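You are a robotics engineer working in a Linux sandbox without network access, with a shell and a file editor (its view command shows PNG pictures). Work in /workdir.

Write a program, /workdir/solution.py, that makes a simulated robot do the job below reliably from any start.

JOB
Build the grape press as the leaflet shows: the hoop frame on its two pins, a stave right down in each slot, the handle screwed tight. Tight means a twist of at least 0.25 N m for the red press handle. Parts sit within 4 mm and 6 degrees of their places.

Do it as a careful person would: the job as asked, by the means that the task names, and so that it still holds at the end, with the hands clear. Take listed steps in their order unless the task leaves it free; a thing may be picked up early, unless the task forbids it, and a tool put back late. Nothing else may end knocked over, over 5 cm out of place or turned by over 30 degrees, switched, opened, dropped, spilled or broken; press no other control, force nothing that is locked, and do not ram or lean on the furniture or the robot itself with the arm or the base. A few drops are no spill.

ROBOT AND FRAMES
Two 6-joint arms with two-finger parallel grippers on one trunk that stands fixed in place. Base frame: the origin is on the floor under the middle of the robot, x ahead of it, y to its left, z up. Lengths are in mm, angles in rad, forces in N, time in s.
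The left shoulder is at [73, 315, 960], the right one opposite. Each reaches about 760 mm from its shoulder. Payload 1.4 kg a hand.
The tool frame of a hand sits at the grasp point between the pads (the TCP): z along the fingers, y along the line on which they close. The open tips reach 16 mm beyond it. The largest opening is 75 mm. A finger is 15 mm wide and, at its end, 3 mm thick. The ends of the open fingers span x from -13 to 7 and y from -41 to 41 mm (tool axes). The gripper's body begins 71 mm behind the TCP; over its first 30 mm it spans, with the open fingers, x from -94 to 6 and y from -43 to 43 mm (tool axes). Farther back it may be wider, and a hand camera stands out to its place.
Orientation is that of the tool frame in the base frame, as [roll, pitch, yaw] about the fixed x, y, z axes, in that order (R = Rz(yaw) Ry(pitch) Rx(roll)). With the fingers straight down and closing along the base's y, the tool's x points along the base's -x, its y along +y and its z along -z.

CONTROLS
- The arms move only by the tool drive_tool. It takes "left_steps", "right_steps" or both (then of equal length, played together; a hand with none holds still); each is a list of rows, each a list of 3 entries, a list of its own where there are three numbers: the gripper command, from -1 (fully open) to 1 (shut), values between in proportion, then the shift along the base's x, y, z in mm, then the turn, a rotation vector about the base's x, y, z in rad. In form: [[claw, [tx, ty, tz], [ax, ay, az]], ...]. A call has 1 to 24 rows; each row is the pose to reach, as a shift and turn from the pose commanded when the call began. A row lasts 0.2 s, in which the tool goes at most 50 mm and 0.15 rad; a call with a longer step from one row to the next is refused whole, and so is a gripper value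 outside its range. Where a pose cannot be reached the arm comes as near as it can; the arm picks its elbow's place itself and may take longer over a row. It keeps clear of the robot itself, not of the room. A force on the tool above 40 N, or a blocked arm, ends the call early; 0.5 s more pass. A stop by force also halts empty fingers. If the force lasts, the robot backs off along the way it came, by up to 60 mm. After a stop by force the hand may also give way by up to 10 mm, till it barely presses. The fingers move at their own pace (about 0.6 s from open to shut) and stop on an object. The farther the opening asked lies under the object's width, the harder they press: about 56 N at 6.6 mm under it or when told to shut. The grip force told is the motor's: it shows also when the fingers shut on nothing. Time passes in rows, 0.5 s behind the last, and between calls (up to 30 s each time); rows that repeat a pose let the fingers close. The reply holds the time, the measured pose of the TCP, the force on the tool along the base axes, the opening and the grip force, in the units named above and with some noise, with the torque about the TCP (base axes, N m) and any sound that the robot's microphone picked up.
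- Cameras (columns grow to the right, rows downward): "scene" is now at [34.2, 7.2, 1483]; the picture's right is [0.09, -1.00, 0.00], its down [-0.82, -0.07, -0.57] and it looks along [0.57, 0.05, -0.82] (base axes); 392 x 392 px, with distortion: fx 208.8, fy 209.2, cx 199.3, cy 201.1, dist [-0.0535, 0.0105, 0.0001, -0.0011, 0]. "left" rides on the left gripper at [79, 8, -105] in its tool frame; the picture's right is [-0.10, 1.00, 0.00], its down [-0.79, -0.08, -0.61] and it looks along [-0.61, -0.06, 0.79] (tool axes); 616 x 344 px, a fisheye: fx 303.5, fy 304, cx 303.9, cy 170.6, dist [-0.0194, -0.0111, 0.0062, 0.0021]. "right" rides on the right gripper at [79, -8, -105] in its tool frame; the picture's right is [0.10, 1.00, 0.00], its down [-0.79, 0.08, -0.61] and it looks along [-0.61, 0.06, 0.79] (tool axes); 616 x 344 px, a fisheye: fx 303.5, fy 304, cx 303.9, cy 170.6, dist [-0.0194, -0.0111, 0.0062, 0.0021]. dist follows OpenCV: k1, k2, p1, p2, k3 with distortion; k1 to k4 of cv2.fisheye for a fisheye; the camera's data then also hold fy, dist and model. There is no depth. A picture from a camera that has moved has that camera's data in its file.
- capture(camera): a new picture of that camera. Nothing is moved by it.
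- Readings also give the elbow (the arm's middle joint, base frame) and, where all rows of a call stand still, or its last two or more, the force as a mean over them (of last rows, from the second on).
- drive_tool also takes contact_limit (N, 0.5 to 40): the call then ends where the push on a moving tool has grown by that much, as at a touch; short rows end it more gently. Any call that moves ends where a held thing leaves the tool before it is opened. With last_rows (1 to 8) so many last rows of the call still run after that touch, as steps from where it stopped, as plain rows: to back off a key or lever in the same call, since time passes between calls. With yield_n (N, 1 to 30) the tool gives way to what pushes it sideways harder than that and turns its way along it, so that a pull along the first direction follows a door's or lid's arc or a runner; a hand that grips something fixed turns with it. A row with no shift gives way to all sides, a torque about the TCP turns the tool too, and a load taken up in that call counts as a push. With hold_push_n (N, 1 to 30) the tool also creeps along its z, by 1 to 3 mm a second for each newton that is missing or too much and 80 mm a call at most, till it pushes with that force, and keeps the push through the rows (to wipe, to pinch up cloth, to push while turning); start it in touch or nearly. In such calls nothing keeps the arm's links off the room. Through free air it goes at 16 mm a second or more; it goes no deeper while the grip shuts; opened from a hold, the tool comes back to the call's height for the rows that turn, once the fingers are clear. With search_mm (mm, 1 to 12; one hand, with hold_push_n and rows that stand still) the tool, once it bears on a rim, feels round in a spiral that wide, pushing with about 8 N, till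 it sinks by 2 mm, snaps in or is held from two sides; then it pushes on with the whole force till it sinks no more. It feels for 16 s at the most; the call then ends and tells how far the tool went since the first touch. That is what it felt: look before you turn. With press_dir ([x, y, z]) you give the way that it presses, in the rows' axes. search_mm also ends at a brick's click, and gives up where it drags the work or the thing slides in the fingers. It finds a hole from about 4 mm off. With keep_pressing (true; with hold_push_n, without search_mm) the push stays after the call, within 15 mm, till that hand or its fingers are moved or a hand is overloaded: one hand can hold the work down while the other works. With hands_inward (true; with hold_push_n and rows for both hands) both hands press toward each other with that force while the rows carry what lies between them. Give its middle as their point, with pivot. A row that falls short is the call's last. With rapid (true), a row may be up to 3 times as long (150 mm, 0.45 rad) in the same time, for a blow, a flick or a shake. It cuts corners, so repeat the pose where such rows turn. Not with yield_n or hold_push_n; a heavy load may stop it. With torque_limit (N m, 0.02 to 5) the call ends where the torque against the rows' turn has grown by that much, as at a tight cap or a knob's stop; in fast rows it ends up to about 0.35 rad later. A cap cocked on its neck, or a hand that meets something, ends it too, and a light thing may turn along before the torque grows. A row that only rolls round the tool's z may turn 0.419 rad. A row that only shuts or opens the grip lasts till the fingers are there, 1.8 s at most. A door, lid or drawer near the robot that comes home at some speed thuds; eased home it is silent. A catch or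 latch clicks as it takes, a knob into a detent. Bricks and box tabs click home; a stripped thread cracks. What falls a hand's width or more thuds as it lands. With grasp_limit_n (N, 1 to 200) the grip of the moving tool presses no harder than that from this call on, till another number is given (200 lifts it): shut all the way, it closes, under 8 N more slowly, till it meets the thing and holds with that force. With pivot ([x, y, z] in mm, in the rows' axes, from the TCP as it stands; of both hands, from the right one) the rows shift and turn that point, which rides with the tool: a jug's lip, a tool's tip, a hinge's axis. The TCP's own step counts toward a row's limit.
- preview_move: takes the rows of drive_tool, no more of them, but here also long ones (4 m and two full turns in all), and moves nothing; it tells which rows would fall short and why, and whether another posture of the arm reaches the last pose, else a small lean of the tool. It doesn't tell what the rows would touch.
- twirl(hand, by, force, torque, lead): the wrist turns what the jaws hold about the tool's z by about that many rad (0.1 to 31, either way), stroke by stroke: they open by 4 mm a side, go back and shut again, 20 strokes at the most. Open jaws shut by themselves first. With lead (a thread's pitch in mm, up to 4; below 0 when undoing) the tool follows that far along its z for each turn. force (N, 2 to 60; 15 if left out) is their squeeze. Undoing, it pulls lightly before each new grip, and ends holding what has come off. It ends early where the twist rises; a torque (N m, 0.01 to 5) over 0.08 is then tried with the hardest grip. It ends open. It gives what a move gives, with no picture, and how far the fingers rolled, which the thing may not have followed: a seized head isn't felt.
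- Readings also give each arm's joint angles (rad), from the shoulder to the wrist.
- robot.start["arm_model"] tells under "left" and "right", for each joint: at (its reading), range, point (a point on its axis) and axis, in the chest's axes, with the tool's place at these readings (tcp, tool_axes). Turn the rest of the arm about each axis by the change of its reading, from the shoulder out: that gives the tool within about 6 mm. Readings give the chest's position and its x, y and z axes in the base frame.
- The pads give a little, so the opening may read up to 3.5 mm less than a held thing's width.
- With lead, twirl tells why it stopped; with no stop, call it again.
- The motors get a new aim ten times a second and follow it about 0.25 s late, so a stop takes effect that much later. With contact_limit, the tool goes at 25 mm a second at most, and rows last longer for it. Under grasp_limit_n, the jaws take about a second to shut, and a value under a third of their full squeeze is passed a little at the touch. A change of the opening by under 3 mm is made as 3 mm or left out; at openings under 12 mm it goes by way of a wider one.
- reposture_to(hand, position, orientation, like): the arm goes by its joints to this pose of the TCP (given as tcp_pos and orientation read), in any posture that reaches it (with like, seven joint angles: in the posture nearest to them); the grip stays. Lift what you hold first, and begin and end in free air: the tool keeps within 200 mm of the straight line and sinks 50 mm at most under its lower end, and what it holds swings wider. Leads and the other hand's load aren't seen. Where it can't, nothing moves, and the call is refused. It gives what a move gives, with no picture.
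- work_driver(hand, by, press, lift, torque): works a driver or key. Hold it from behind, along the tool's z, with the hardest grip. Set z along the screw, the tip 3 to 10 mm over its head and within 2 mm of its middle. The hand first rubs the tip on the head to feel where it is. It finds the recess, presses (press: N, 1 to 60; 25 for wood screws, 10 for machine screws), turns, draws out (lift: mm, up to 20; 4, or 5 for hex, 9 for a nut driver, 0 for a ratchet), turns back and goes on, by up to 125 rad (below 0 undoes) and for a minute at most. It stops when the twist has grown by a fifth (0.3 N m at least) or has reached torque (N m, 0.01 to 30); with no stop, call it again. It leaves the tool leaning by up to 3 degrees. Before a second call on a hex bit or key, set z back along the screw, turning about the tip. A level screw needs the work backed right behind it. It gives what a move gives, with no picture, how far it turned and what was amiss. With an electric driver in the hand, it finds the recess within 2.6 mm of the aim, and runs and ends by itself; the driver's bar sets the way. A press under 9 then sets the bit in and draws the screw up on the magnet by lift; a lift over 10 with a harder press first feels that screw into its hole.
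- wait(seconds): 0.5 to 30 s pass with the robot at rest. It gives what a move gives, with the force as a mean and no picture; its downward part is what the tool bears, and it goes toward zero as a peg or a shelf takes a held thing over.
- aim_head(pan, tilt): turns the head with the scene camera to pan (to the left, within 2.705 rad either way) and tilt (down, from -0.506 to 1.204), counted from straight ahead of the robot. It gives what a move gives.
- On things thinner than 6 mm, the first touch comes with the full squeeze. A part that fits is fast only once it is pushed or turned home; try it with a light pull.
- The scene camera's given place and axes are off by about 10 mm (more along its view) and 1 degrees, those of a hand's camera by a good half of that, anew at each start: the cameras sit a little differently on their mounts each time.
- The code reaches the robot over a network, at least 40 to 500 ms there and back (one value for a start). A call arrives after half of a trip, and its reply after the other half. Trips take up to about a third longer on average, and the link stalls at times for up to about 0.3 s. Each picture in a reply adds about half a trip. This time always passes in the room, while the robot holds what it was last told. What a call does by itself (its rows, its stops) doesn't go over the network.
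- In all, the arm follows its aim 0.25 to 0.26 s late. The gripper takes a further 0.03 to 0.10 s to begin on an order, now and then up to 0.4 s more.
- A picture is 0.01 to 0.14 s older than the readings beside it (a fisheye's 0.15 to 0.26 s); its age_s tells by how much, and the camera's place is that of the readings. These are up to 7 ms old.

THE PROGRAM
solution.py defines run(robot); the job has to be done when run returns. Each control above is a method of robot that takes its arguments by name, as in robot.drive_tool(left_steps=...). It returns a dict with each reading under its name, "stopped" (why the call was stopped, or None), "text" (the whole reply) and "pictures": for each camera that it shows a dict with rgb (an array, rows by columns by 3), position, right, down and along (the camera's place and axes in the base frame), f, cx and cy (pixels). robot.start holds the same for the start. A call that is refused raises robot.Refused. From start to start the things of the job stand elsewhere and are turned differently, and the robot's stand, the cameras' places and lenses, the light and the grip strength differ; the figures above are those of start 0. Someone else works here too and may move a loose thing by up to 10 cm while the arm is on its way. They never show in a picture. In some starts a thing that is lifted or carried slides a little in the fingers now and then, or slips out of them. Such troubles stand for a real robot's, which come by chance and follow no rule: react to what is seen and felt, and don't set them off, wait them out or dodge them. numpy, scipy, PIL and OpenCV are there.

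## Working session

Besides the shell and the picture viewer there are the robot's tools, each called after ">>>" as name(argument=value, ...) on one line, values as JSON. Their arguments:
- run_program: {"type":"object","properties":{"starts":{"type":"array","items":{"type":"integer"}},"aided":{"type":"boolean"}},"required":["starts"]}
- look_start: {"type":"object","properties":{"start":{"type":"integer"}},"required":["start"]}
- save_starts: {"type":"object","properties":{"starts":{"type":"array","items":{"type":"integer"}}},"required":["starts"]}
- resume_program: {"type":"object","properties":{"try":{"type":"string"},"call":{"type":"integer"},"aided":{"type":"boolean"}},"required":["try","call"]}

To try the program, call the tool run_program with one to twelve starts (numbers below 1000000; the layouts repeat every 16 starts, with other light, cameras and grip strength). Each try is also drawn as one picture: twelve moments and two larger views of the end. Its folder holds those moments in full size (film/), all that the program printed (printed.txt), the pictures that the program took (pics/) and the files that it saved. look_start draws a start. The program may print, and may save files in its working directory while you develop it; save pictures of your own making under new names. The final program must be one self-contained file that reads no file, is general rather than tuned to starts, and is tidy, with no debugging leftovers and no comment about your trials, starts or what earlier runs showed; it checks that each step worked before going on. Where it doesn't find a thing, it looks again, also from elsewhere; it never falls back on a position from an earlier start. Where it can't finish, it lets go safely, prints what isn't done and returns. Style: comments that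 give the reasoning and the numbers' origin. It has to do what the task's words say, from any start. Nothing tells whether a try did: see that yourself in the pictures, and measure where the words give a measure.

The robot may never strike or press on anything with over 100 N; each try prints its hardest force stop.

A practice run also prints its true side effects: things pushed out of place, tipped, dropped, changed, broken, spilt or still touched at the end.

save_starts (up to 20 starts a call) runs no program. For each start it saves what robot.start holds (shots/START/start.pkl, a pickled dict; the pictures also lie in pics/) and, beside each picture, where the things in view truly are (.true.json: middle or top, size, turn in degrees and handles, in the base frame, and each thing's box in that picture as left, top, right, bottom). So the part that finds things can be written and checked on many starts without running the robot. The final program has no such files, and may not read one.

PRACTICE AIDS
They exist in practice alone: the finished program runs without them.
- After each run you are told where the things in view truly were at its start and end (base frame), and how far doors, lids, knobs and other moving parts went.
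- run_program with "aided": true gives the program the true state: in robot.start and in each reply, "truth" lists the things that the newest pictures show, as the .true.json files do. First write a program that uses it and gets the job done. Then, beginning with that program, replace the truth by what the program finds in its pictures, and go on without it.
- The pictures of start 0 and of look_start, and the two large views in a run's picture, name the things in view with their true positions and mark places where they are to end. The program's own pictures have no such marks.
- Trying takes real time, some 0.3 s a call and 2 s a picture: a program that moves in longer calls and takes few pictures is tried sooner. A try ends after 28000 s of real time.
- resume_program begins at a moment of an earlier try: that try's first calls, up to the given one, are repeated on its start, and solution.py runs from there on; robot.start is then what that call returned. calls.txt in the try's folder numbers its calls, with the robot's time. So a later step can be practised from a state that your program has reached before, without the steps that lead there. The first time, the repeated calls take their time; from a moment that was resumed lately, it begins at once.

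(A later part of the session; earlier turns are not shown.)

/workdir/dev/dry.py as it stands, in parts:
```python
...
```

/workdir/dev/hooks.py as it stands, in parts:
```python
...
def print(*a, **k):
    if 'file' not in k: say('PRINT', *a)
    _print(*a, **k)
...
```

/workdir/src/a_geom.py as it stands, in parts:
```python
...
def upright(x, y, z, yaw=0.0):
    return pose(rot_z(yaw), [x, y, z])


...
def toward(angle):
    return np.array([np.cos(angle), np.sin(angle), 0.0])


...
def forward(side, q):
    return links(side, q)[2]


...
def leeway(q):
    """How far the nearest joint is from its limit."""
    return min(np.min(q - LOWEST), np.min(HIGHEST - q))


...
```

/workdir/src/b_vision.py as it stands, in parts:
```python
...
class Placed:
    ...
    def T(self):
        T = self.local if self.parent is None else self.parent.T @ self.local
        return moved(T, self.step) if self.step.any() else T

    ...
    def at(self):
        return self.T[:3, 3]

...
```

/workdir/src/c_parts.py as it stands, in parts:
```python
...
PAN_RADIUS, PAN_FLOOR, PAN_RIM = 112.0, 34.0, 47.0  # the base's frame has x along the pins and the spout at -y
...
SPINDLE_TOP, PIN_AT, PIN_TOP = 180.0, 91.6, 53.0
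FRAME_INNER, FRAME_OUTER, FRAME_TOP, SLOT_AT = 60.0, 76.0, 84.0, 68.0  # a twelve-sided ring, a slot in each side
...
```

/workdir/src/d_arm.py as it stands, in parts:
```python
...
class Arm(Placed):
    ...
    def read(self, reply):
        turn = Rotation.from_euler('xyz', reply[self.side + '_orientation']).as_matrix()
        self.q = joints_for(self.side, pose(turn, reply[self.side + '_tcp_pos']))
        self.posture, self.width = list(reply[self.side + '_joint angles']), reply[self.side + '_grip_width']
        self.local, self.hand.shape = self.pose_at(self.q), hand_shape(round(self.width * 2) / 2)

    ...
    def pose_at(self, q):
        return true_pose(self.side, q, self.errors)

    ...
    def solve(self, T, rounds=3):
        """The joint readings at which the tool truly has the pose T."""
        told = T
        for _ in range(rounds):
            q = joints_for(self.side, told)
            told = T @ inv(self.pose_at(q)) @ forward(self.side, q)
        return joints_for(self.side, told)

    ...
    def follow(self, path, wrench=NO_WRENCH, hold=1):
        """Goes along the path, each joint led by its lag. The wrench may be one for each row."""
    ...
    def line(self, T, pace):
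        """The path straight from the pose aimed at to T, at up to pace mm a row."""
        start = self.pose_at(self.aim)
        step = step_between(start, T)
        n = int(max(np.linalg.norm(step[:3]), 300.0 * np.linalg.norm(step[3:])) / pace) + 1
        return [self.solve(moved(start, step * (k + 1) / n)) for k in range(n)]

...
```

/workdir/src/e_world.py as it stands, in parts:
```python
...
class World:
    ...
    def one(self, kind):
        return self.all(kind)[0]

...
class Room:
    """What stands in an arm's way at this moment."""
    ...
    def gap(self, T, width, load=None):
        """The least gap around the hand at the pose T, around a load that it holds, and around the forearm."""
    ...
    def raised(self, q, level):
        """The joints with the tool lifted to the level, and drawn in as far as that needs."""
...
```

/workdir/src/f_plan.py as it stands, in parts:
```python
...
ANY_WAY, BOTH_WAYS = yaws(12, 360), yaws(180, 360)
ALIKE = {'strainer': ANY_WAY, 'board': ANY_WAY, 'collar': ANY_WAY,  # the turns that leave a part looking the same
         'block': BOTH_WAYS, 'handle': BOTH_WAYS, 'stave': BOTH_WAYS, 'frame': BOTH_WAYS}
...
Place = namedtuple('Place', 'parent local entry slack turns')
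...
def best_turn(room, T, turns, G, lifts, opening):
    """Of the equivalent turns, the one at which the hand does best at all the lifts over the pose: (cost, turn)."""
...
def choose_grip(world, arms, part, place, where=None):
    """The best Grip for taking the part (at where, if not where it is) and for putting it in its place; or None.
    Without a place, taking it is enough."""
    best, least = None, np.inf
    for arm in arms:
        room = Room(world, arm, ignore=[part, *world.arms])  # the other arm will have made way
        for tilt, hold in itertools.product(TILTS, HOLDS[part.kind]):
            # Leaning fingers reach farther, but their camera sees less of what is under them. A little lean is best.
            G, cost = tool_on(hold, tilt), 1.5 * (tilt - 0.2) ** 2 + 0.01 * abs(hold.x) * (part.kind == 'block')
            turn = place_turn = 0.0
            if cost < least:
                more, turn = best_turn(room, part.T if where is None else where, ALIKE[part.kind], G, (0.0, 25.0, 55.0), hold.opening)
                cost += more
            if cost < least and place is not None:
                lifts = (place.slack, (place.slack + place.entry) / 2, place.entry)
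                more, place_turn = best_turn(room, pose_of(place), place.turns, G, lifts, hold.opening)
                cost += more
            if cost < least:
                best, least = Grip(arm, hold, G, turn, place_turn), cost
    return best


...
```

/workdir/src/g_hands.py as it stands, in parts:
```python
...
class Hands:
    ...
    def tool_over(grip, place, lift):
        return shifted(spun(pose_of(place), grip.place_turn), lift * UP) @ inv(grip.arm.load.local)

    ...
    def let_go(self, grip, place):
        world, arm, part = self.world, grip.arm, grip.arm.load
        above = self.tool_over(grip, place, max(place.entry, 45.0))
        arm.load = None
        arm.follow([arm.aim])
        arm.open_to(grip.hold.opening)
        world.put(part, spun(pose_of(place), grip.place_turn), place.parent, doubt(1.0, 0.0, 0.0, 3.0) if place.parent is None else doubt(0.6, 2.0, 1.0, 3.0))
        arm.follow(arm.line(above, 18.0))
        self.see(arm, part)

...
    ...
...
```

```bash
            if np.linalg.norm(part.at - planned[:3, 3]) < 12.0:
                T = shifted(T, apply(part.T @ inv(planned), T[:3, 3]) - T[:3, 3] + 45.0 * UP)
                arm.settle(T, rounds=2)
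                arm.slide(-45.0 * UP, 10.0, insist=2.0)
                return arm, shift
        raise Setback(f'the {part.kind} does not stay put')

    def haul(self, arm, part, shift, down, least, most):
        """Draws the part along with the fingertips, which press down on it; then lifts them and looks.

        The soft arm would stay behind, so the pull grows from least to most by how far it does."""
        start, way, pull = arm.pose_at(arm.aim), unit(shift), least
        lever, began, n = start[:3, :3] @ TIPS, arm.at, int(np.linalg.norm(shift) / 18.0) + 1
        arm.follow([arm.aim] * 2, wrench_of(-down * UP, lever))
        for k in range(1, n + 5):
            arm.follow(arm.line(shifted(start, shift * min(k, n) / n), 6.0), wrench_of(pull * way - down * UP, lever))
            behind = arm.shortfall() @ way
            if (k >= n and behind < 4.0) or behind > 50.0 or arm.shortfall()[2] < -14.0:
                break
            pull = np.clip(pull + 0.3 * behind, least, most)
        gone = (arm.at - began) * [1, 1, 0]
        self.world.put(part, shifted(part.T, gone * 0.92), None, doubt(8.0, 0.0, 0.0, 25.0 if part.kind == 'block' else 5.0))
        return shifted(start, gone)


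class Mover(Hands):
    """Getting things within reach. The leaflet stands behind the base, so nothing is put farther back than that."""

    def __init__(self, robot):
        super().__init__(robot)
        self.top = self.back = None

    def free_spots(self, part):
        """Points of the table at which the part can lie in any turn, with room for the fingers."""
        radius = np.linalg.norm(part.footprint() - part.at[:2], axis=1).max()
        spots = np.mgrid[-200.0:800.0:20.0, -900.0:900.0:20.0].reshape(2, -1).T
        spots = spots[(depth_in(self.top, spots) > radius + 10.0) & (spots @ toward(self.world.ahead)[:2] < self.back)]
        for other in self.world.standing():
            if other is not part:
                spots = spots[depth_in(other.footprint(), spots) < -radius - 15.0]
        return spots

    def table_place(self, part, spot, arm):
        """A place on the table, turned as the arm likes best to take the part."""
        yaw = bearing(spot - arm.axis[:2]) - HOLDS[part.kind][0].heading
        return Place(None, upright(*spot, TABLE_Z, yaw), 30.0, 0.0, ALIKE[part.kind])

    def set_aside(self, part, place, spots=None):
        """Lays the part at one of the spots from which it can be brought to the place. Returns whether there was one."""
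        world, spots = self.world, self.free_spots(part) if spots is None else spots
        takers = [arm for arm in self.arms if choose_grip(world, [arm], part, None)]
        for giver in sorted(self.arms, key=lambda arm: arm.distance(pose_of(place)[:3, 3])) if takers else ():
            # An arm works best at about 430 mm from its axis.
            off = np.maximum(np.abs(giver.distance(spots) - 430.0), np.min([np.abs(arm.distance(spots) - 430.0) for arm in takers], 0))
            tried = []
            for spot in spots[np.argsort(off)]:
                if len(tried) < 6 and all(np.linalg.norm(spot - other) > 45.0 for other in tried):
                    tried.append(spot)
                    between = self.table_place(part, spot, giver)
                    if choose_grip(world, [giver], part, place, where=between.local):
                        grip = self.take(part, between)
                        if grip is not None:
                            self.put(grip, between)
                            return True
        return False

    def drag(self, part):
        """Draws a part nearer with shut fingertips pressed on its near side. A block then also swings into line.
        Returns whether there was a way."""
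        def options():
            inward = bearing(self.nearest_arm(part.at).axis - part.at)
            shifts = np.array([far * toward(inward + swing) for far in (75.0, 50.0) for swing in np.arange(-1.2, 1.3, 0.3)])
            hits = in_the_way(self.world, part, shifts)
            found = []
            for k, shift in enumerate(shifts):
                # Small parts in the way are just nudged along.
                cost = sum(hit[k] * (1.5 if other.kind in SMALL else np.inf) for other, hit in hits.items()) - shift @ toward(inward) / 60.0
                points = ([apply(part.T, [x, 0.0, 18.0]) for x in (-36.0, 36.0)] if part.kind == 'block'
                          else [part.at + DRAG_AT[part.kind][0] * unit(shift) + DRAG_AT[part.kind][1] * UP])
                found += [(cost + 0.5 * tilt - 0.01 * (point - part.at) @ unit(shift), tips_at(point, inward + np.pi + swing, tilt), shift)
                          for point in points for swing in (0.0, -0.3, 0.3, -0.6, 0.6) for tilt in TILTS[3:-1] if cost < np.inf]
            return found

        touched = self.touch(part, options, 0.0, ignore=[part]) if part.kind in DRAG_AT else None
        if touched is not None:
            arm, shift = touched
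            T = self.haul(arm, part, shift, 6.0, 2.5, 6.0)
            arm.follow([arm.solve(T)] + [arm.solve(shifted(T, lift * UP)) for lift in (10.0, 25.0, 45.0)])
            self.see(arm, part)
        return touched is not None

    def pull(self, base, goal):
        """Slides the base to the goal with the fingertips hooked inside the pan's wall. Returns whether there was a way."""
        def options(opening):
            shift = (goal - base.at) * [1, 1, 0]
            shift += 7.0 * unit(shift)  # the fingers come down that far from the wall
            half, found = np.arcsin((opening / 2 + 2.0) / (PAN_RADIUS - 4.0)), []
            for off in (0.0, -0.08, 0.08, -0.16, 0.16):
                angle = bearing(shift) + off
                if np.abs(wrap(angle + np.array([-half, half]) - base.yaw + np.pi / 2)).min() > SPOUT_GAP + 0.07:
                    point = base.at + ((PAN_RADIUS - 4.0) * np.cos(half) - 9.0) * toward(angle) + (PAN_FLOOR + 3.0) * UP
                    found += [(3.0 * abs(off) + 2.0 * tilt, tips_at(point, angle + np.pi + swing, tilt), shift)  # leaning fingers ride up
                              for tilt in TILTS[1:6] for swing in ((0.0, -0.3, 0.3, -0.6, 0.6) if opening < 20.0 else (0.0,))]
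            return found

        for opening in (OPEN, 8.0):  # two fingers astride the spout, or both beside it
            touched = self.touch(base, functools.partial(options, opening), opening)
            if touched is not None:
                arm, shift = touched
                T = self.haul(arm, base, shift, 7.0, 10.0, 26.0)  # it starts to slide at about 18 N
                T = shifted(T, -14.0 * unit(shift))
                arm.follow([arm.solve(shifted(T, lift * UP)) for lift in (0.0, 0.0, 0.0, 10.0, 25.0, 45.0, 60.0)])
                self.see(arm, base)
                return True
        return False

    def fetch(self, parts, place):
        """Takes one of the parts with a grip that suits the place. If there is none, one of them is first laid elsewhere."""
        for _ in range(7):
            for part in parts:
                grip = self.take(part, place)
                if grip is not None:
                    return grip
            if not (any(self.set_aside(part, place) for part in parts if part.kind != 'stave')
                    or any(self.drag(part) for part in parts if not choose_grip(self.world, self.arms, part, None))):
                break
        raise Setback(f'no grip gets a {parts[0].kind} to its place')
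E
cat > src/h_job.py <<'E'


# ----------------------------------------------------------------------------------------------
# The job
# ----------------------------------------------------------------------------------------------

HANDLE_Z = 162.0  # the top of the collar; each part lies on the one before
CRANK = np.array([-2.0, 0.0, 2.0])  # the spot of the shut fingers that bears on the handle's rod; nearer the tips they ride over it
CRANK_AT = 42.0  # from the spindle: between the hub and the ball


class Job(Mover):

    def __init__(self, robot):
        super().__init__(robot)
        self.base = None

    def survey(self):
        """Finds all parts with the head's camera, and sets each arm's camera right against them."""
        world = self.world
        for arm in self.arms:
            arm.resync()
        for arm in self.arms:
            self.park(arm)
        view = world.capture()
        world.find_table(view)
        world.discover(view)
        if not world.all('base'):
            raise Setback('the base is not to be seen')
        self.base = world.one('base')
        for arm in self.arms:
            for _ in self.inspect(arm, self.base.at + 40.0 * UP, (380.0, 450.0, 520.0)):
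                view, seen = world.look(arm)
                if self.base in seen:
                    world.discover(view)
                    break
        self.top = np.concatenate([hull(world.table(surely=True))] + [body.footprint() for body in world.standing()])
        self.back = self.base.at @ toward(world.ahead) + 20.0

    def best_shift(self):
        """Where to slide the base, and the small parts that lie in that way.

        The arm that takes the staves must reach all slots, which it does well up to 500 mm from the spindle and
        hardly at 560. The other parts can be handed over if their arm is too far, but that takes time."""
        world, base = self.world, self.base
        shifts = np.r_[np.zeros((1, 3)), np.mgrid[-240.0:240.0:12.0, -240.0:240.0:12.0, 0:1].reshape(3, -1).T]
        spots, far = base.at + shifts, np.linalg.norm(shifts, axis=1)
        stave_arm = self.nearest_arm(world.one('rack').at)
        parts_arm = self.nearest_arm(np.mean([body.at for body in world.standing() if body.kind in SMALL], 0))
        cost = sum(weight * (np.maximum(arm.distance(spots) - limit, 0.0) / 50.0) ** 2
                   for arm, limit, weight in ((stave_arm, 490.0, 2.0), (parts_arm, 500.0, 0.6))) + 0.25 * (far > 0.0) + 0.002 * far
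        cost[(depth_in(self.top, spots) < PAN_RADIUS) & (far > 0.0)] = np.inf  # its feet stand under the rim
        hits = in_the_way(world, base, shifts)
        best = np.argmin(cost + sum(np.where(hit, 0.25 if other.kind in SMALL else np.inf, 0.0) for other, hit in hits.items()))
        return shifts[best], [other for other, hit in hits.items() if hit[best]]

    def bring_base(self):
        base = self.base
        for _ in range(6):
            shift, blockers = self.best_shift()
            if np.linalg.norm(shift) < 15.0:
                return
            if blockers:
                part, spots = blockers[0], self.free_spots(blockers[0])
                swept = np.r_[base.footprint(), base.footprint() + shift[:2]]
                spots = spots[depth_in(swept, spots) < -np.abs(part.shape.box[:, :2]).max() - 25.0]
                if not self.set_aside(part, None, spots):
                    raise Setback(f'there is no room for the {part.kind} that is in the way of the base')
            elif not self.pull(base, base.at + shift):
                raise Setback('the base cannot be pulled nearer')

    def loose(self, kind):
        return [part for part in self.world.all(kind) if part.parent is not self.base]

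    def stack(self, kind, z, yaw=0.0):
        entry = SPINDLE_TOP + 10.0 - z
        place = Place(self.base, upright(0.0, 0.0, z, yaw), entry, min(66.0, entry - 30.0), ALIKE[kind])
        # The part nearest to the base goes first, for it is most in the way.
        self.put(self.fetch(sorted(self.loose(kind), key=lambda part: np.linalg.norm(part.at - self.base.at)), place), place)

    def seat_frame(self):
        world = self.world
        frame = world.one('frame')
        arm = self.nearest_arm(frame.at)
        for _ in self.inspect(arm, frame.at + 30.0 * UP):
            if world.find_lugs(world.look(arm)[0], frame):
                break
        else:
            raise Setback('the lugs of the frame are not to be seen')
        place = Place(self.base, upright(0.0, 0.0, PAN_FLOOR), SPINDLE_TOP + 11.0 - PAN_FLOOR, 0.0, BOTH_WAYS)
        self.put(self.fetch([frame], place), place)

    def set_stave(self, slot):
        angle = slot * np.pi / 6
        place = Place(self.base, upright(*(SLOT_AT * toward(angle))[:2], PAN_FLOOR, angle + np.pi / 2), FRAME_TOP + 9.0, 36.0, BOTH_WAYS)
        # The staves nearest to the base are kept for last: only they may be within reach of both arms.
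        self.put(self.fetch(sorted(self.loose('stave'), key=lambda part: -np.linalg.norm(part.at - self.base.at)), place), place)

    def start_handle(self):
        """Sets the handle on the spindle's tip and turns it on, pressing lightly, as far as the wrist goes."""
        place = Place(self.base, upright(0.0, 0.0, HANDLE_Z), SPINDLE_TOP + 10.0 - HANDLE_Z, 10.0, ANY_WAY)
        grip = self.fetch([self.world.one('handle')], place)
        arm, room = grip.arm, Room(self.world, grip.arm)

        def cost(turn):
            poses = [self.tool_over(grip._replace(place_turn=turn), place, lift) for lift in (8.0, place.entry)]
            return awkwardness(arm, poses) if room.gap(poses[0], grip.hold.opening) > 3.0 else np.inf

        limit = cost(grip.place_turn) + 0.7
        last, first = (list(itertools.takewhile(lambda turn: cost(turn) <= limit, grip.place_turn + way * yaws(5, 65)))[-1] for way in (-1, 1))
        self.enter(grip._replace(place_turn=first), place, 20.0)
        on = shifted(arm.pose_at(arm.aim), -arm.shortfall()[2] * UP)
        about = upright(*self.base.at)
        arm.follow([arm.aim] + [arm.solve(spun(about, -turn) @ inv(about) @ on) for turn in np.arange(0.0, first - last, 0.075)], wrench_of(-3.0 * UP))
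        arm.follow([arm.aim])
        self.let_go(grip._replace(place_turn=last), place._replace(local=upright(0.0, 0.0, arm.load.at[2] - TABLE_Z)))

    def crank_pose(self, arm, angle, z, tilt):
        R = tool_axes(bearing(self.base.at - arm.axis), tilt)
        return pose(R, self.base.at + CRANK_AT * toward(angle) + (z + HANDLE_ARM_Z) * UP - R @ CRANK)

    def crank_angle(self, arm):
        return bearing(apply(arm.T, CRANK) - self.base.at)

    def engage(self, behind):
        """Lowers shut fingers behind the rod that runs away from the arm or to its left, by that angle.
        Returns the arm, the fingers' angle about the spindle and their tilt."""
        handle, arm = self.world.one('handle'), self.nearest_arm(self.base.at)
        z, heading, room = handle.local[2, 3], bearing(self.base.at - arm.axis), Room(self.world, arm, ignore=[handle, *self.arms])
        # At about 40 degrees the hand's body passes over the hub, and its camera over the staves.
        for tilt in np.radians([40, 35, 45, 30, 50, 25]):
            circle = [self.crank_pose(arm, angle, HANDLE_Z, tilt) for angle in yaws(30, 360)]
            if awkwardness(arm, circle) < 1.0 and min(room.gap(T, 0.0) for T in circle) > 3.0:
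                break
        else:
            raise Setback('the fingers cannot go round the spindle')
        angle = heading + 0.2 + (handle.yaw - heading - 0.2) % np.pi + behind
        self.travel(arm, self.crank_pose(arm, angle, z + 45.0, tilt), 0.0)
        if arm.slide(-45.0 * UP, insist=2.0)[2] < -8.0:
            arm.slide(45.0 * UP)
            raise Setback('the fingers came down on the handle')
        return arm, angle, tilt

    def disengage(self, arm, tilt):
        handle, angle = self.world.one('handle'), self.crank_angle(arm)
        z = handle.local[2, 3]
        arm.follow([arm.solve(self.crank_pose(arm, angle + back, z, tilt)) for back in (0.0, 0.0, 0.2, 0.4)])
        arm.slide(45.0 * UP)
        self.see(arm, handle)

    def follow_handle(self, arm, z):
        """The rod lies about 0.35 rad ahead of the middle of the fingers that push it."""
        handle = self.world.one('handle')
        self.world.put(handle, upright(*self.base.at[:2], TABLE_Z + z, self.crank_angle(arm) - 0.35), self.base, doubt(0.5, 2.5, 0.7, 12.0))

    def run_down(self):
        """Cranks the handle round with the fingers till it stalls on the collar. The thread's pitch is 2 mm."""
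        handle = self.world.one('handle')
        arm, angle, tilt = self.engage(np.pi / 2)
        heading, z = bearing(self.base.at - arm.axis), handle.local[2, 3]
        for eighth in range(1, 8 * 10):
            angles, z = angle - np.pi / 16 * np.arange(1, 5), max(z - 0.25, HANDLE_Z)
            # 2 N turn the free handle. Pulled toward the arm, the leaning fingers would ride up without a push down.
            forces = [2.0 * toward(a - np.pi / 2) for a in angles]
            arm.follow([arm.solve(self.crank_pose(arm, a, z, tilt)) for a in angles],
                       np.array([wrench_of(f + np.tan(tilt) * min(f @ toward(heading), 0.0) * UP) for f in forces]))
            angle = angles[-1]
            stalled = wrap(self.crank_angle(arm) - angle) > 0.45  # running free, they lag by 0.15 at most
            if stalled or eighth % 8 == 0:
                self.follow_handle(arm, z)
            if stalled:
                break
            if eighth % 8 == 0:
                self.world.look(arm, handle)
                z = handle.local[2, 3]
        self.disengage(arm, tilt)
        if not stalled or abs(handle.local[2, 3] - HANDLE_Z) > 2.5:
            raise Setback('the handle has not come down on the collar')

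    def tighten(self):
        """Pushes the rod with 12 N at 42 mm: twice the twist that is asked for, and too little to slide the base."""
        handle = self.world.one('handle')
        arm, angle, tilt = self.engage(0.65)
        angle -= 0.35
        for force in (3.0, 6.0, 8.0, 10.0, 11.0, 12.0, 12.0, 12.0):
            arm.follow([arm.solve(self.crank_pose(arm, angle, HANDLE_Z, tilt))] * 2, wrench_of(force * toward(angle - 0.35 - np.pi / 2)))
            before, angle = angle, self.crank_angle(arm)
        held = abs(wrap(angle - before)) < 0.08 and abs(np.linalg.norm((apply(arm.T, CRANK) - self.base.at)[:2]) - CRANK_AT) < 10.0
        self.follow_handle(arm, HANDLE_Z)
        self.disengage(arm, tilt)
        if not held or abs(handle.local[2, 3] - HANDLE_Z) > 2.5:
            raise Setback('the handle did not stand up to the push')

    def steps(self):
        return ([('survey', self.survey, ()), ('base', self.bring_base, ()),
                 ('strainer', self.stack, ('strainer', 34.0)), ('board', self.stack, ('board', 56.0))]
                + [(f'block {k + 1}', self.stack, ('block', 86.0 + 18.0 * k, k * np.pi / 2)) for k in range(3)]
                + [('frame', self.seat_frame, ())] + [(f'stave {k + 1}', self.set_stave, (k,)) for k in range(12)]
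                + [('collar', self.stack, ('collar', 140.0)), ('handle', self.start_handle, ()),
                   ('running the handle down', self.run_down, ()), ('tightening', self.tighten, ())])


def run(robot):
    job = Job(robot)
    for name, step, arguments in job.steps():
        step(*arguments)
E
python - <<'E'
def sub(fn, a, b):
    s=open(fn).read(); assert s.count(a)==1,(fn,a,s.count(a)); open(fn,'w').write(s.replace(a,b))
import os; os.chdir('/workdir')
sub('src/d_arm.py','''    def pose_at(self, q):''','''    def distance(self, points):
        """From the arm's upright axis."""
        return np.linalg.norm(np.asarray(points)[..., :2] - self.axis[:2], axis=-1)

    def pose_at(self, q):''')
sub('src/d_arm.py','np.linalg.norm((forward(self.side, q)[:3, 3] - self.axis)[:2]) / 480.0','self.distance(forward(self.side, q)[:3, 3]) / 480.0')
sub('src/c_parts.py','''SPINDLE_TOP, PIN_AT''','''SPOUT_GAP = 0.17  # the wall is open by this angle either side of the spout
SPINDLE_TOP, PIN_AT''')
sub('src/c_parts.py','-np.pi / 2 + 0.17, 1.5 * np.pi - 0.17  # the wall is open at the spout','-np.pi / 2 + SPOUT_GAP, 1.5 * np.pi - SPOUT_GAP')
sub('src/f_plan.py','''TILTS = ''','''SMALL = ('strainer', 'board', 'block', 'collar', 'handle')
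# Where fingertips press to drag a part: how far from its middle, and how high.
DRAG_AT = {'strainer': (38.0, 3.4), 'board': (38.0, 15.4), 'block': (36.0, 18.0), 'collar': (0.0, 22.0), 'handle': (0.0, 25.7)}
TILTS = ''')
sub('src/g_hands.py','''        for giver in sorted(self.arms, key=lambda arm: arm.distance(pose_of(place)[:3, 3])) if takers else ():''','''        goal = part.at if place is None else pose_of(place)[:3, 3]
        for giver in sorted(self.arms, key=lambda arm: arm.distance(goal)) if takers else ():''')
E
cat > dev/dry.py <<'E'
# dry run: perfect arms, no vision. python dev/dry.py layouts...
import sys; sys.path.insert(0,'/workdir/dev')
import off; from off import *
G=off.__dict__
exec('KEY='+open('/workdir/dev/v.py').read().split('KEY=')[1])
LAY=pickle.load(open('/workdir/dev/lay.pkl','rb'))
def truth(s):
    tr={}
    for f in glob.glob(f'/workdir/shots/{s}/pics/*.true.json'):
        j=json.load(open(f)); j=j if isinstance(j,list) else j.get('things',j)
        for t in j: tr[(t['name'],tuple(np.round(t['centre'][:2])))]=t
    return truth_poses(list(tr.values()))
OUT=[]
def send(self,poses):
    self.commanded=poses[-1]; self.q=self.aim; self.local=self.pose_at(self.q)
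    if leeway(self.q)<-0.02: OUT.append('LIMIT%s'%np.round(self.q,2))
    if self.load is None: self.width=(1-self.claw)*37.5
    self.hand.shape=hand_shape(round(self.width*2)/2)
Arm.send=send; Arm.resync=lambda s:None; Arm.settle=off._settle; Arm.slide=off._slide
def open_to(self,w):
    self.aim_grip(w); self.width=w or G.get('LAST').hold.width
Arm.open_to=open_to
def cg(*a,**k):
    g=off._choose(*a,**k); G['LAST']=g or G.get('LAST'); return g
G['choose_grip']=cg
World.look=lambda s,arm,*x,**k:(None,list(s.bodies)); World.find_lugs=lambda s,v,f:True
def wrapm(cls,name,fmt):
    f=getattr(cls,name)
    def g(self,*a,**k):
        r=f(self,*a,**k); t=fmt(self,r,*a)
        if t: OUT.append(t)
        return r
    setattr(cls,name,g)
tl=lambda T:np.degrees(np.arccos(-T[2,2]))
wrapm(Hands,'take',lambda s,g,p,pl:g and '%s%s%.0f/%.2f%s'%(p.kind[:2],g.arm.side[0].upper(),tl(g.G),leeway(g.arm.q),'>T' if pl.parent is None else ''))
wrapm(Hands,'enter',lambda s,r,g,pl,d:'(%.2f)'%leeway(g.arm.q))
wrapm(Hands,'haul',lambda s,r,arm,p,sh,*a:'[haul %s %s t%.0f %s]'%(p.kind,arm.side[0].upper(),tl(r),np.round(sh[:2])))
def dry(s,jit=None):
    class R: start=pickle.load(open(f'/workdir/shots/{s}/start.pkl','rb')); Refused=KeyError
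    job=Job(R); w=job.world; P=truth(s)
    rack=[Body(k,SHAPES[k],T) for k,T in P if k=='rack'][0]; w.put(rack,rack.T,None,np.eye(6))
    for k,T in P:
        if k not in('rack','stave'): w.put(Body(k,SHAPES[k],T),T,None,np.eye(6))
    for T in POCKETS: w.put(Body('stave',SHAPES['stave'],T),rack.T@T,rack,np.eye(6))
    job.base=b=w.one('base'); job.back=b.at@toward(w.ahead)+20
    if s in LAY and s!=9:
        job.top=np.concatenate([hull(LAY[s]['table'])]+[x.footprint() for x in w.standing()]); T=[T for k,T in LAY[s]['bodies'] if k=='handle'][0]
    else:
        F=upright(*b.at[:2],0,np.radians(-45) if s==9 else 0); job.top=apply(F,np.c_[rectangle(300,620,85),np.zeros(4)])[:,:2]
        h=Body('handle',SHAPES['handle'],upright(0,0,740)); sp=job.free_spots(h); sp=sp[np.argmin(np.linalg.norm(sp-apply(F,[-120,-400,0])[:2],axis=1))]; T=upright(*sp,740,s)
    w.put(Body('handle',SHAPES['handle'],T),T,None,np.eye(6))
    if jit: jit(job)
    for a in job.arms:
        a.aim=a.q=joints_for(a.side,pose(DOWN,a.axis+[150,0,1050])); a.local=a.pose_at(a.q); a.forget()
    for a in job.arms: job.park(a)
    t=time.time(); OUT.clear()
    for name,step,args in job.steps()[1:]:
        try:
            if name in('running the handle down','tightening'):
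                arm,a,ti=job.engage(1.0); job.disengage(arm,ti); OUT.append('crank%s%.0f'%(arm.side[0].upper(),np.degrees(ti)))
            else: step(*args)
            if name=='base': OUT.append('L%.0f R%.0f |'%tuple(a.distance(b.at) for a in job.arms))
        except Setback as e:
            OUT.append('!!%s: %s!!'%(name,e)); break
    print(s,'%.0fs'%(time.time()-t),' '.join(OUT).replace(' (','('),flush=True)
    return job
if __name__=='__main__':
    for s in sys.argv[1:]: dry(int(s))
E
export OMP_NUM_THREADS=1; (python dev/dry.py 0 1 2 3 4 5 6 7 > /tmp/d1.txt 2>&1 &  python dev/dry.py 8 9 10 11 12 13 14 15 > /tmp/d2.txt 2>&1; wait); cat /tmp/d1.txt /tmp/d2.txt
```

```text
# free air; the greatest height from which it may be let go; and the turns that are equally right.
Place = namedtuple('Place', 'parent local entry slack turns')
Grip = namedtuple('Grip', 'arm hold G turn place_turn')  # G is the tool's pose in the part's frame


def spun(T, yaw):
    return T @ upright(0.0, 0.0, 0.0, yaw)


def pose_of(place):
    return place.local if place.parent is None else place.parent.T @ place.local


def tool_on(hold, tilt):
    R = tool_axes(hold.heading, tilt)
    return pose(R, [hold.x, hold.y, hold.tips - (R @ (TIPS - PINCH))[2]] - R @ PINCH)


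def tips_at(point, heading, tilt):
    R = tool_axes(heading, tilt)
    return pose(R, point - R @ TIPS)
0 8s blL10/0.60>T(0.82) [haul base L t25 [-163.  -25.]] L509 R553 | stR47/0.40(1.06) boR52/0.16(1.16) blR47/0.74(0.50) blR37/1.08(0.54) blL31/1.16(0.39) frL25/0.34>T(0.83) frL42/0.88(0.93) stL47/0.82(0.48) stL42/1.10(0.58) stL42/0.82(0.64) stL42/1.02(0.55) stL37/0.46(0.52) stL25/0.34(0.49) stL25/0.40(0.54) stL25/0.86(0.57) stL18/0.75(0.47) stL25/0.87(0.52) stL25/0.39(0.55) stL31/0.28(0.67) coR31/1.08(0.49) haL37/0.46(0.31) crankL40 crankL40
solution.py:1690: RuntimeWarning: invalid value encountered in multiply
  def hstate(job, arm, tag):
1 1s [haul base L t25 [-127.  -13.]] L541 R621 | !!strainer: no grip gets a strainer to its place!!
2 7s blL0/0.74>T(0.61) [haul base R t18 [-66. -27.]] L472 R504 | stR25/0.89(0.64) boR25/1.02(0.59) blR25/0.94(0.44) blL18/0.57(0.45) blL25/1.13(0.38) frL52/0.13(0.92) stL31/0.72(0.54) stL31/0.98(0.46) stL31/0.74(0.49) stL31/0.90(0.46) stL31/0.55(0.53) stL25/0.51(0.59) stL18/0.49(0.44) stL18/0.77(0.45) stL18/0.77(0.54) stL18/0.78(0.46) stL18/0.48(0.44) stL25/0.44(0.60) coR25/0.80(0.63) haR25/0.77(0.30) LIMIT[ 0.8  1.   0.3  1.6 -0.4 -0.9] crankL40 crankL40
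3 2s [haul base L t18 [-103.  -13.]] L504 R547 | stR31/0.49(0.55) boR37/0.45(0.75) blR42/0.65(0.52) blR37/0.40(0.54) !!block 3: no grip gets a block to its place!!
4 7s [haul base L t18 [-103.  -13.]] L399 R524 | stR31/0.50(0.74) boR31/0.69(0.70) blL18/0.80(0.49) blR31/1.11(0.49) blR31/0.93(0.49) frL37/1.19>T(0.27) frL47/0.46(1.00) stL25/0.80(0.46) stL25/0.81(0.59) stL25/0.84(0.63) stL25/0.85(0.56) stL18/0.58(0.42) stL18/0.54(0.55) stL18/0.54(0.55) stL18/0.76(0.56) stL18/0.77(0.61) stL18/0.78(0.51) stL18/0.43(0.57) stL18/0.42(0.52) coR25/0.91(0.49) haR25/0.57(0.31) LIMIT[ 0.9  1.1  0.2  1.5 -0.3 -0.6] crankL40 crankL40
5 6s coR10/0.80>T(0.91) [haul base R t18 [-127.    0.]] L501 R488 | stR25/0.48(0.69) boR47/0.38(1.16) blR25/0.60(0.56) blR25/0.54(0.40) blL31/0.46(0.66) frL52/0.47(0.45) stL25/0.90(0.48) stL25/0.36(0.57) stL31/0.39(0.67) stL42/0.88(0.48) stL37/0.77(0.46) stL37/0.97(0.49) stL42/0.68(0.59) stL31/0.30(0.46) stL25/0.46(0.55) stL25/0.36(0.54) stL18/0.71(0.44) stL18/0.64(0.48) coR18/0.99(0.44) haR18/1.01(0.25) LIMIT[ 0.7  1.   0.2  1.7 -0.2 -0.9] crankR40 crankR40
6 2s [haul base L t10 [-43.  14.]] L483 R504 | stR25/0.40(0.64) boR25/0.65(0.59) blR31/0.79(0.46) blR25/0.56(0.51) !!block 3: no grip gets a block to its place!!
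7 5s L434 R507 | stR25/1.01(0.63) boR25/1.15(0.58) blR31/0.68(0.54) blR25/0.69(0.43) blL18/0.56(0.43) frL52/0.42(0.99) stL31/0.58(0.51) stL25/0.80(0.50) stL25/0.60(0.53) stL25/0.75(0.46) stL25/0.43(0.53) stL18/0.47(0.49) stL18/0.44(0.51) stL18/0.77(0.54) stL18/0.69(0.59) stL18/0.77(0.47) stL18/0.56(0.52) stL18/0.55(0.45) coR25/0.98(0.62) haR25/0.41(0.31) LIMIT[ 0.8  1.1  0.2  1.6 -0.4 -1. ] crankL40 crankL40
8 7s [haul base L t18 [-103.    0.]] L512 R557 | stR31/0.88(0.45) boR37/0.87(0.67) blL31/0.89(0.30) blR37/1.01(0.44) blR42/0.83(0.40) frL52/0.08(0.78) stL37/0.58(0.47) stL42/0.82(0.54) stL42/0.59(0.62) stL42/0.76(0.55) stL47/0.46(0.44) stL31/0.34(0.67) stL25/0.40(0.54) stL25/0.91(0.53) stL18/0.77(0.47) stL25/0.90(0.55) stL25/0.53(0.53) stL25/0.45(0.45) coR31/1.07(0.45) haL25/0.78(0.33) LIMIT[-0.5  1.1  0.2  1.6 -0.3 -0.8] crankL40 crankL40
9 2s L802 R376 | stR18/0.87(0.69) boR18/0.41(0.64) blR10/0.42(0.41) blR10/0.91(0.48) blR10/0.53(0.41) frR52/1.13(0.85) stR37/0.25 !!stave 1: no clear way for the right arm!!
10 7s [haul base L t18 [-91.  13.]] L494 R498 | stR25/0.41(0.66) boR47/0.50(1.21) blR25/0.81(0.43) blR25/0.66(0.46) blR25/0.60(0.43) frL47/0.84>T(0.35) frL52/0.48(0.69) stL37/0.48(0.58) stL37/0.99(0.51) stL37/0.75(0.56) stL37/0.95(0.50) stL42/0.64(0.44) stL25/0.28(0.54) stL25/0.42(0.58) stL18/0.70(0.41) stL18/0.75(0.51) stL25/0.87(0.57) stL25/0.52(0.59) stL25/0.42(0.53) coR25/1.07(0.65) haR25/0.90(0.28) LIMIT[ 0.7  1.   0.3  1.6 -0.4 -1. ] crankL40 crankL40
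solution.py:1690: RuntimeWarning: invalid value encountered in multiply
  def hstate(job, arm, tag):
11 2s [haul base R t18 [-102.   51.]] L571 R505 | stR37/0.52(1.03) !!board: no grip gets a board to its place!!
12 3s blR10/0.90>T(0.97) [haul base L t10 [-66.  27.]] L490 R458 | stR18/0.79(0.54) boR37/0.58(1.06) blR25/0.86(0.49) blR18/1.04(0.46) !!block 3: no grip gets a block to its place!!
13 6s [haul base L t10 [-103.  -26.]] L470 R512 | stR25/0.53(0.61) boR25/0.68(0.56) blL25/1.00(0.41) blR31/0.79(0.57) blL25/0.37(0.41) frL52/0.06(0.95) stL31/0.63(0.52) stL31/0.87(0.49) stL31/0.65(0.51) stL31/0.81(0.48) stL31/0.42(0.56) stL25/0.45(0.61) stL18/0.43(0.44) stL18/0.78(0.47) stL18/0.77(0.55) stL18/0.77(0.45) stL18/0.54(0.44) stL25/0.51(0.60) coR25/0.56(0.61) haR25/0.82(0.34) LIMIT[ 0.8  1.1  0.2  1.6 -0.3 -0.8] crankL40 crankL40
14 5s L466 R510 | stR25/0.98(0.62) boR25/1.03(0.57) blR31/0.64(0.55) blL18/0.53(0.46) blR31/0.62(0.55) frL52/0.64(0.95) stL31/0.61(0.54) stL31/0.73(0.53) stL31/0.53(0.55) stL31/0.67(0.52) stL25/0.42(0.39) stL25/0.43(0.62) stL18/0.45(0.45) stL18/0.78(0.47) stL18/0.72(0.55) stL18/0.77(0.46) stL18/0.56(0.45) stL25/0.57(0.61) coR25/0.64(0.61) haR25/1.01(0.31) LIMIT[ 0.8  1.1  0.2  1.6 -0.3 -0.9] crankL40 crankL40
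15 7s [haul base R t18 [-103.  -38.]] L447 R522 | stR37/0.58(0.96) boR37/0.53(0.92) blR31/1.18(0.56) blL18/0.46(0.53) blR31/1.18(0.56) frL42/0.51>T(0.50) frL52/0.55(1.01) stL25/0.62(0.47) stL31/0.90(0.62) stL31/0.97(0.70) stL31/0.95(0.65) stL31/0.93(0.45) stL18/0.42(0.42) stL18/0.49(0.49) stL18/0.70(0.47) stL18/0.77(0.57) stL18/0.72(0.51) stL18/0.41(0.49) stL18/0.34(0.45) coR25/0.69(0.51) haR25/0.82(0.30) LIMIT[ 0.8  1.1  0.2  1.5 -0.3 -0.7] crankL40 crankL40
```

```bash
cd /workdir && cat > dev/sub.py <<'E'
import os; os.chdir('/workdir')
def sub(fn, a, b):
    fn=fn if '/' in fn else 'src/'+[f for f in os.listdir('src') if f.startswith(fn)][0]
    s=open(fn).read(); assert s.count(a)==1,(fn,a,s.count(a)); open(fn,'w').write(s.replace(a,b))
E
python - <<'E'
exec(open('/workdir/dev/sub.py').read())
sub('g','''cost = sum(hit[k] * (1.5 if other.kind in SMALL else np.inf) for other, hit in hits.items()) - shift @ toward(inward) / 60.0''',
'''cost = sum(1.5 if other.kind in SMALL else np.inf for other, hit in hits.items() if hit[k]) - shift @ toward(inward) / 60.0''')
sub('g','''        arm.follow(arm.line(above, 18.0))''','''        arm.follow([arm.aim] + [q for q in arm.line(above, 18.0) if leeway(q) > 0.02])''')
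E
export OMP_NUM_THREADS=1; (python dev/dry.py 1 3 6 > /tmp/d1.txt 2>&1 &  python dev/dry.py 11 12 > /tmp/d2.txt 2>&1; wait); cat /tmp/d1.txt /tmp/d2.txt
cat > /tmp/t.py <<'E'
import sys; sys.path.insert(0,'/workdir/dev')
from dry import *
job=dry(9); w=job.world; arm=job.arms[1]
room=Room(w,arm); print(arm.at, room.gap(arm.T,arm.width,arm.load))
for z in (0,10,20,40,60,80,100,140):
    q=room.raised(arm.aim,arm.at[2]+z); T=arm.pose_at(q); print(z,T[:3,3],room.gap(T,arm.width,arm.load),q)
E
python /tmp/t.py
```

```text
1 12s [haul base L t25 [-127.  -13.]] L541 R621 | [haul strainer R t47 [-72. -20.]] stR47/0.50(0.56) boR52/0.46(0.72) blR10/0.40>T(0.45) blL47/0.74(0.43) blR47/0.78(0.46) [haul block R t31 [-60. -45.]] [haul block R t25 [-75.  -0.]] blL31/0.15>T(1.16) blL47/1.18(0.39) frL52/0.33>T(0.30) frR52/1.10(0.45) stL42/0.51(0.38) stL47/1.20(0.45) stL47/0.91(0.57) stL47/1.13(0.48) stL57/0.66(0.45) stL37/0.14(0.67) stL31/0.26(0.65) stL25/0.77(0.45) stL25/0.86(0.61) stL25/0.77(0.48) stL31/0.29(0.64) stL31/0.10(0.45) coR47/1.06(0.56) haR47/0.75(0.28) crankL40 crankL40
3 10s [haul base L t18 [-103.  -13.]] L504 R547 | stR31/0.49(0.55) boR37/0.45(0.75) blR42/0.65(0.52) blR37/0.40(0.54) [haul block R t52 [-67. -34.]] [haul block R t37 [-68. -31.]] [haul block R t25 [-69. -29.]] blR42/0.44(0.52) frL57/0.77>T(0.13) frR42/1.04(0.58) stL37/0.57(0.52) stL42/1.05(0.61) stL37/0.88(0.47) stL42/0.98(0.62) stL37/0.39(0.50) stL25/0.31(0.50) stL25/0.36(0.56) stL25/0.86(0.55) stL18/0.75(0.48) stL25/0.86(0.56) stL25/0.43(0.56) stL25/0.32(0.50) coR31/1.12(0.55) haR31/0.96(0.34) crankL40 crankL40
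6 8s [haul base L t10 [-43.  14.]] L483 R504 | stR25/0.40(0.64) boR25/0.65(0.59) blR31/0.79(0.46) blR25/0.56(0.51) [haul block R t47 [-69.  30.]] blR47/0.22(0.76) frL10/0.38>T(0.56) frL42/0.87(0.95) stL37/0.69(0.49) stL37/0.87(0.63) stL37/0.64(0.65) stL37/0.82(0.56) stL31/0.35(0.60) stL25/0.36(0.60) stL31/0.73(0.45) stL18/0.75(0.48) stL18/0.77(0.52) stL25/0.90(0.51) stL25/0.55(0.62) stL25/0.48(0.51) coR25/1.12(0.63) haR25/1.08(0.29) crankL40 crankL40
11 5s [haul base R t18 [-102.   51.]] L571 R505 | stR37/0.52(1.03) [haul board R t52 [-51.  55.]] boR47/0.42(1.25) blR31/0.35(0.46) blR25/0.56(0.50) blR31/0.41(0.46) !!frame: no grip gets a frame to its place!!
12 8s blR10/0.90>T(0.97) [haul base L t10 [-66.  27.]] L490 R458 | stR18/0.79(0.54) boR37/0.58(1.06) blR25/0.86(0.49) blR18/1.04(0.46) [haul block R t52 [-56. -50.]] blL42/0.09(0.81) frL47/1.08>T(0.50) frR42/0.55(0.99) stL37/0.59(0.44) stL37/0.75(0.57) stL37/0.55(0.59) stL37/0.72(0.48) stL31/0.33(0.61) stL25/0.39(0.59) stL31/0.68(0.48) stL18/0.76(0.48) stL18/0.76(0.50) stL25/0.90(0.47) stL25/0.62(0.60) stL25/0.55 !!stave 12: no clear way for the left arm!!
9 2s L802 R376 | stR18/0.87(0.69) boR18/0.41(0.64) blR10/0.42(0.41) blR10/0.91(0.48) blR10/0.53(0.41) frR52/1.13(0.85) stR37/0.25 !!stave 1: no clear way for the right arm!!
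[584.  -21.6 915. ] 16.0
0 [584.  -21.6 915. ] 16.0 [0.4 1.  0.7 0.8 0.2 0.3]
10 [584.  -21.6 925. ] 16.0 [0.4 1.  0.6 0.9 0.2 0.3]
20 [584.  -21.6 935. ] 16.0 [0.4 1.  0.6 0.9 0.2 0.3]
40 [574.9 -26.  955. ] 6.775864535899416 [0.4 1.  0.6 1.  0.2 0.3]
60 [565.9 -30.3 975. ] 2.118614610947205 [0.4 0.9 0.6 1.  0.2 0.3]
80 [556.9 -34.6 995. ] 19.999999999999886 [0.4 0.9 0.6 1.1 0.2 0.3]
100 [ 547.9  -38.9 1015. ] 25.0 [0.4 0.9 0.5 1.1 0.2 0.3]
140 [ 520.8  -51.8 1055. ] 25.0 [0.4 0.7 0.6 1.2 0.2 0.3]
```

```bash
cd /workdir && python - <<'E'
exec(open('/workdir/dev/sub.py').read())
sub('f','''                more, turn = best_turn(room, part.T if where is None else where, ALIKE[part.kind], G, (0.0, 25.0, 55.0), hold.opening)
''','''                lifts = (0.0, 25.0, 55.0, 115.0) if part.kind == 'stave' else (0.0, 25.0, 55.0)  # a stave must rise over the others
                more, turn = best_turn(room, part.T if where is None else where, ALIKE[part.kind], G, lifts, hold.opening)
''')
E
cat > /tmp/t.py <<'E'
import sys; sys.path.insert(0,'/workdir/dev')
from dry import *
dry(9)
job=dry(12); w=job.world; arm=job.arms[0]
room=Room(w,arm); print(arm.at, room.gap(arm.T,arm.width,arm.load))
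g=G['LAST']; a=11*np.pi/6
place = Place(job.base, upright(*(SLOT_AT * toward(a))[:2], PAN_FLOOR, a + np.pi / 2), FRAME_TOP + 9.0, 36.0, BOTH_WAYS)
for q0 in (arm.aim, arm.solve(job.tool_over(g,place,place.entry))):
  for z in (0,10,20,40,60,80,100,140):
    q=room.raised(q0,forward('left',q0)[2,3]+z); T=arm.pose_at(q); print(z,T[:3,3],room.gap(T,arm.width,arm.load),q)
job=dry(11); w=job.world; arm=job.arms[0]; f=w.one('frame')
place = Place(job.base, upright(0.0, 0.0, PAN_FLOOR), SPINDLE_TOP + 11.0 - PAN_FLOOR, 0.0, BOTH_WAYS)
print(choose_grip(w,[arm],f,None) is not None, choose_grip(w,[arm],f,place,where=upright(450,600,740)) is not None, job.free_spots(f))
E
python /tmp/t.py
```

```text
9 6s L802 R376 | stR18/0.87(0.69) boR18/0.41(0.64) blR10/0.42(0.41) blR10/0.91(0.48) blR10/0.53(0.41) frR52/1.13(0.85) stR42/0.52(0.81) stR37/0.66(1.02) stR42/0.62(0.91) stR31/0.75(0.33) stR57/0.59(0.80) stR31/0.86(0.42) stR25/0.58(0.61) stR18/0.58(0.57) stR25/0.67(0.71) stR52/0.67(0.65) stR25/0.57(0.75) stR18/0.56(0.48) coR10/0.92(0.49) haR10/0.89(0.38) crankR40 crankR40
12 8s blR10/0.90>T(0.97) [haul base L t10 [-66.  27.]] L490 R458 | stR18/0.79(0.54) boR37/0.58(1.06) blR25/0.86(0.49) blR18/1.04(0.46) [haul block R t52 [-56. -50.]] blL42/0.09(0.81) frL47/1.08>T(0.50) frR42/0.55(0.99) stL37/0.59(0.44) stL37/0.75(0.57) stL37/0.55(0.59) stL37/0.72(0.48) stL31/0.33(0.61) stL25/0.39(0.59) stL31/0.68(0.48) stL18/0.76(0.48) stL18/0.76(0.50) stL25/0.90(0.47) stL25/0.62(0.60) stL25/0.55 !!stave 12: no clear way for the left arm!!
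[388.1 134.5 915.5] 25.0
0 [388.1 134.5 915.5] 25.0 [-0.4  0.3  1.7  1.  -0.4 -1.2]
10 [388.1 134.5 925.5] 25.0 [-0.4  0.3  1.7  1.  -0.4 -1.2]
20 [388.1 134.5 935.5] 25.0 [-0.4  0.3  1.7  1.1 -0.4 -1.2]
40 [388.1 134.5 955.5] 25.0 [-0.4  0.3  1.6  1.1 -0.4 -1.2]
60 [388.1 134.5 975.5] 25.0 [-0.4  0.3  1.5  1.2 -0.4 -1.2]
80 [388.1 134.5 995.5] 25.0 [-0.4  0.3  1.4  1.3 -0.4 -1.2]
100 [ 388.1  134.5 1015.5] 25.0 [-0.4  0.3  1.3  1.4 -0.4 -1.2]
140 [ 394.7  131.8 1056.1] 25.0 [-0.4  0.4  1.1  1.5 -0.4 -1.2]
0 [388.7 -82.  982.5] 7.241669750802259 [-0.9  0.8  0.8  1.2  0.1  0.3]
10 [388.7 -82.  992.5] 7.2416697508022025 [-0.9  0.8  0.7  1.3  0.1  0.3]
20 [ 388.7  -82.  1002.5] 7.595507522058654 [-0.9  0.8  0.6  1.3  0.1  0.3]
40 [ 376.   -66.6 1022.5] 17.999999999999886 [-0.9  0.7  0.7  1.3  0.1  0.3]
60 [ 369.6  -58.9 1042.5] 25.0 [-0.9  0.7  0.6  1.4  0.1  0.3]
80 [ 356.9  -43.5 1062.5] 25.0 [-0.9  0.6  0.6  1.5  0.1  0.3]
100 [ 344.2  -28.  1082.5] 25.0 [-0.9  0.6  0.6  1.5  0.1  0.3]
140 [ 337.   -19.3 1131.4] 25.0 [-0.9  0.5  0.6  1.5  0.1  0.3]
11 5s [haul base R t18 [-102.   51.]] L571 R505 | stR37/0.52(1.03) [haul board R t52 [-51.  55.]] boR47/0.42(1.25) blR31/0.35(0.46) blR25/0.56(0.50) blR31/0.41(0.46) !!frame: no grip gets a frame to its place!!
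True True [[ 580. -300.]
 [ 580. -280.]
 [ 620.  420.]
 [ 640.  400.]
 [ 640.  420.]
 [ 660.  280.]
 [ 660.  300.]
 [ 660.  320.]
 [ 660.  340.]
 [ 660.  360.]
 [ 660.  380.]
 [ 660.  400.]
 [ 660.  420.]]
```

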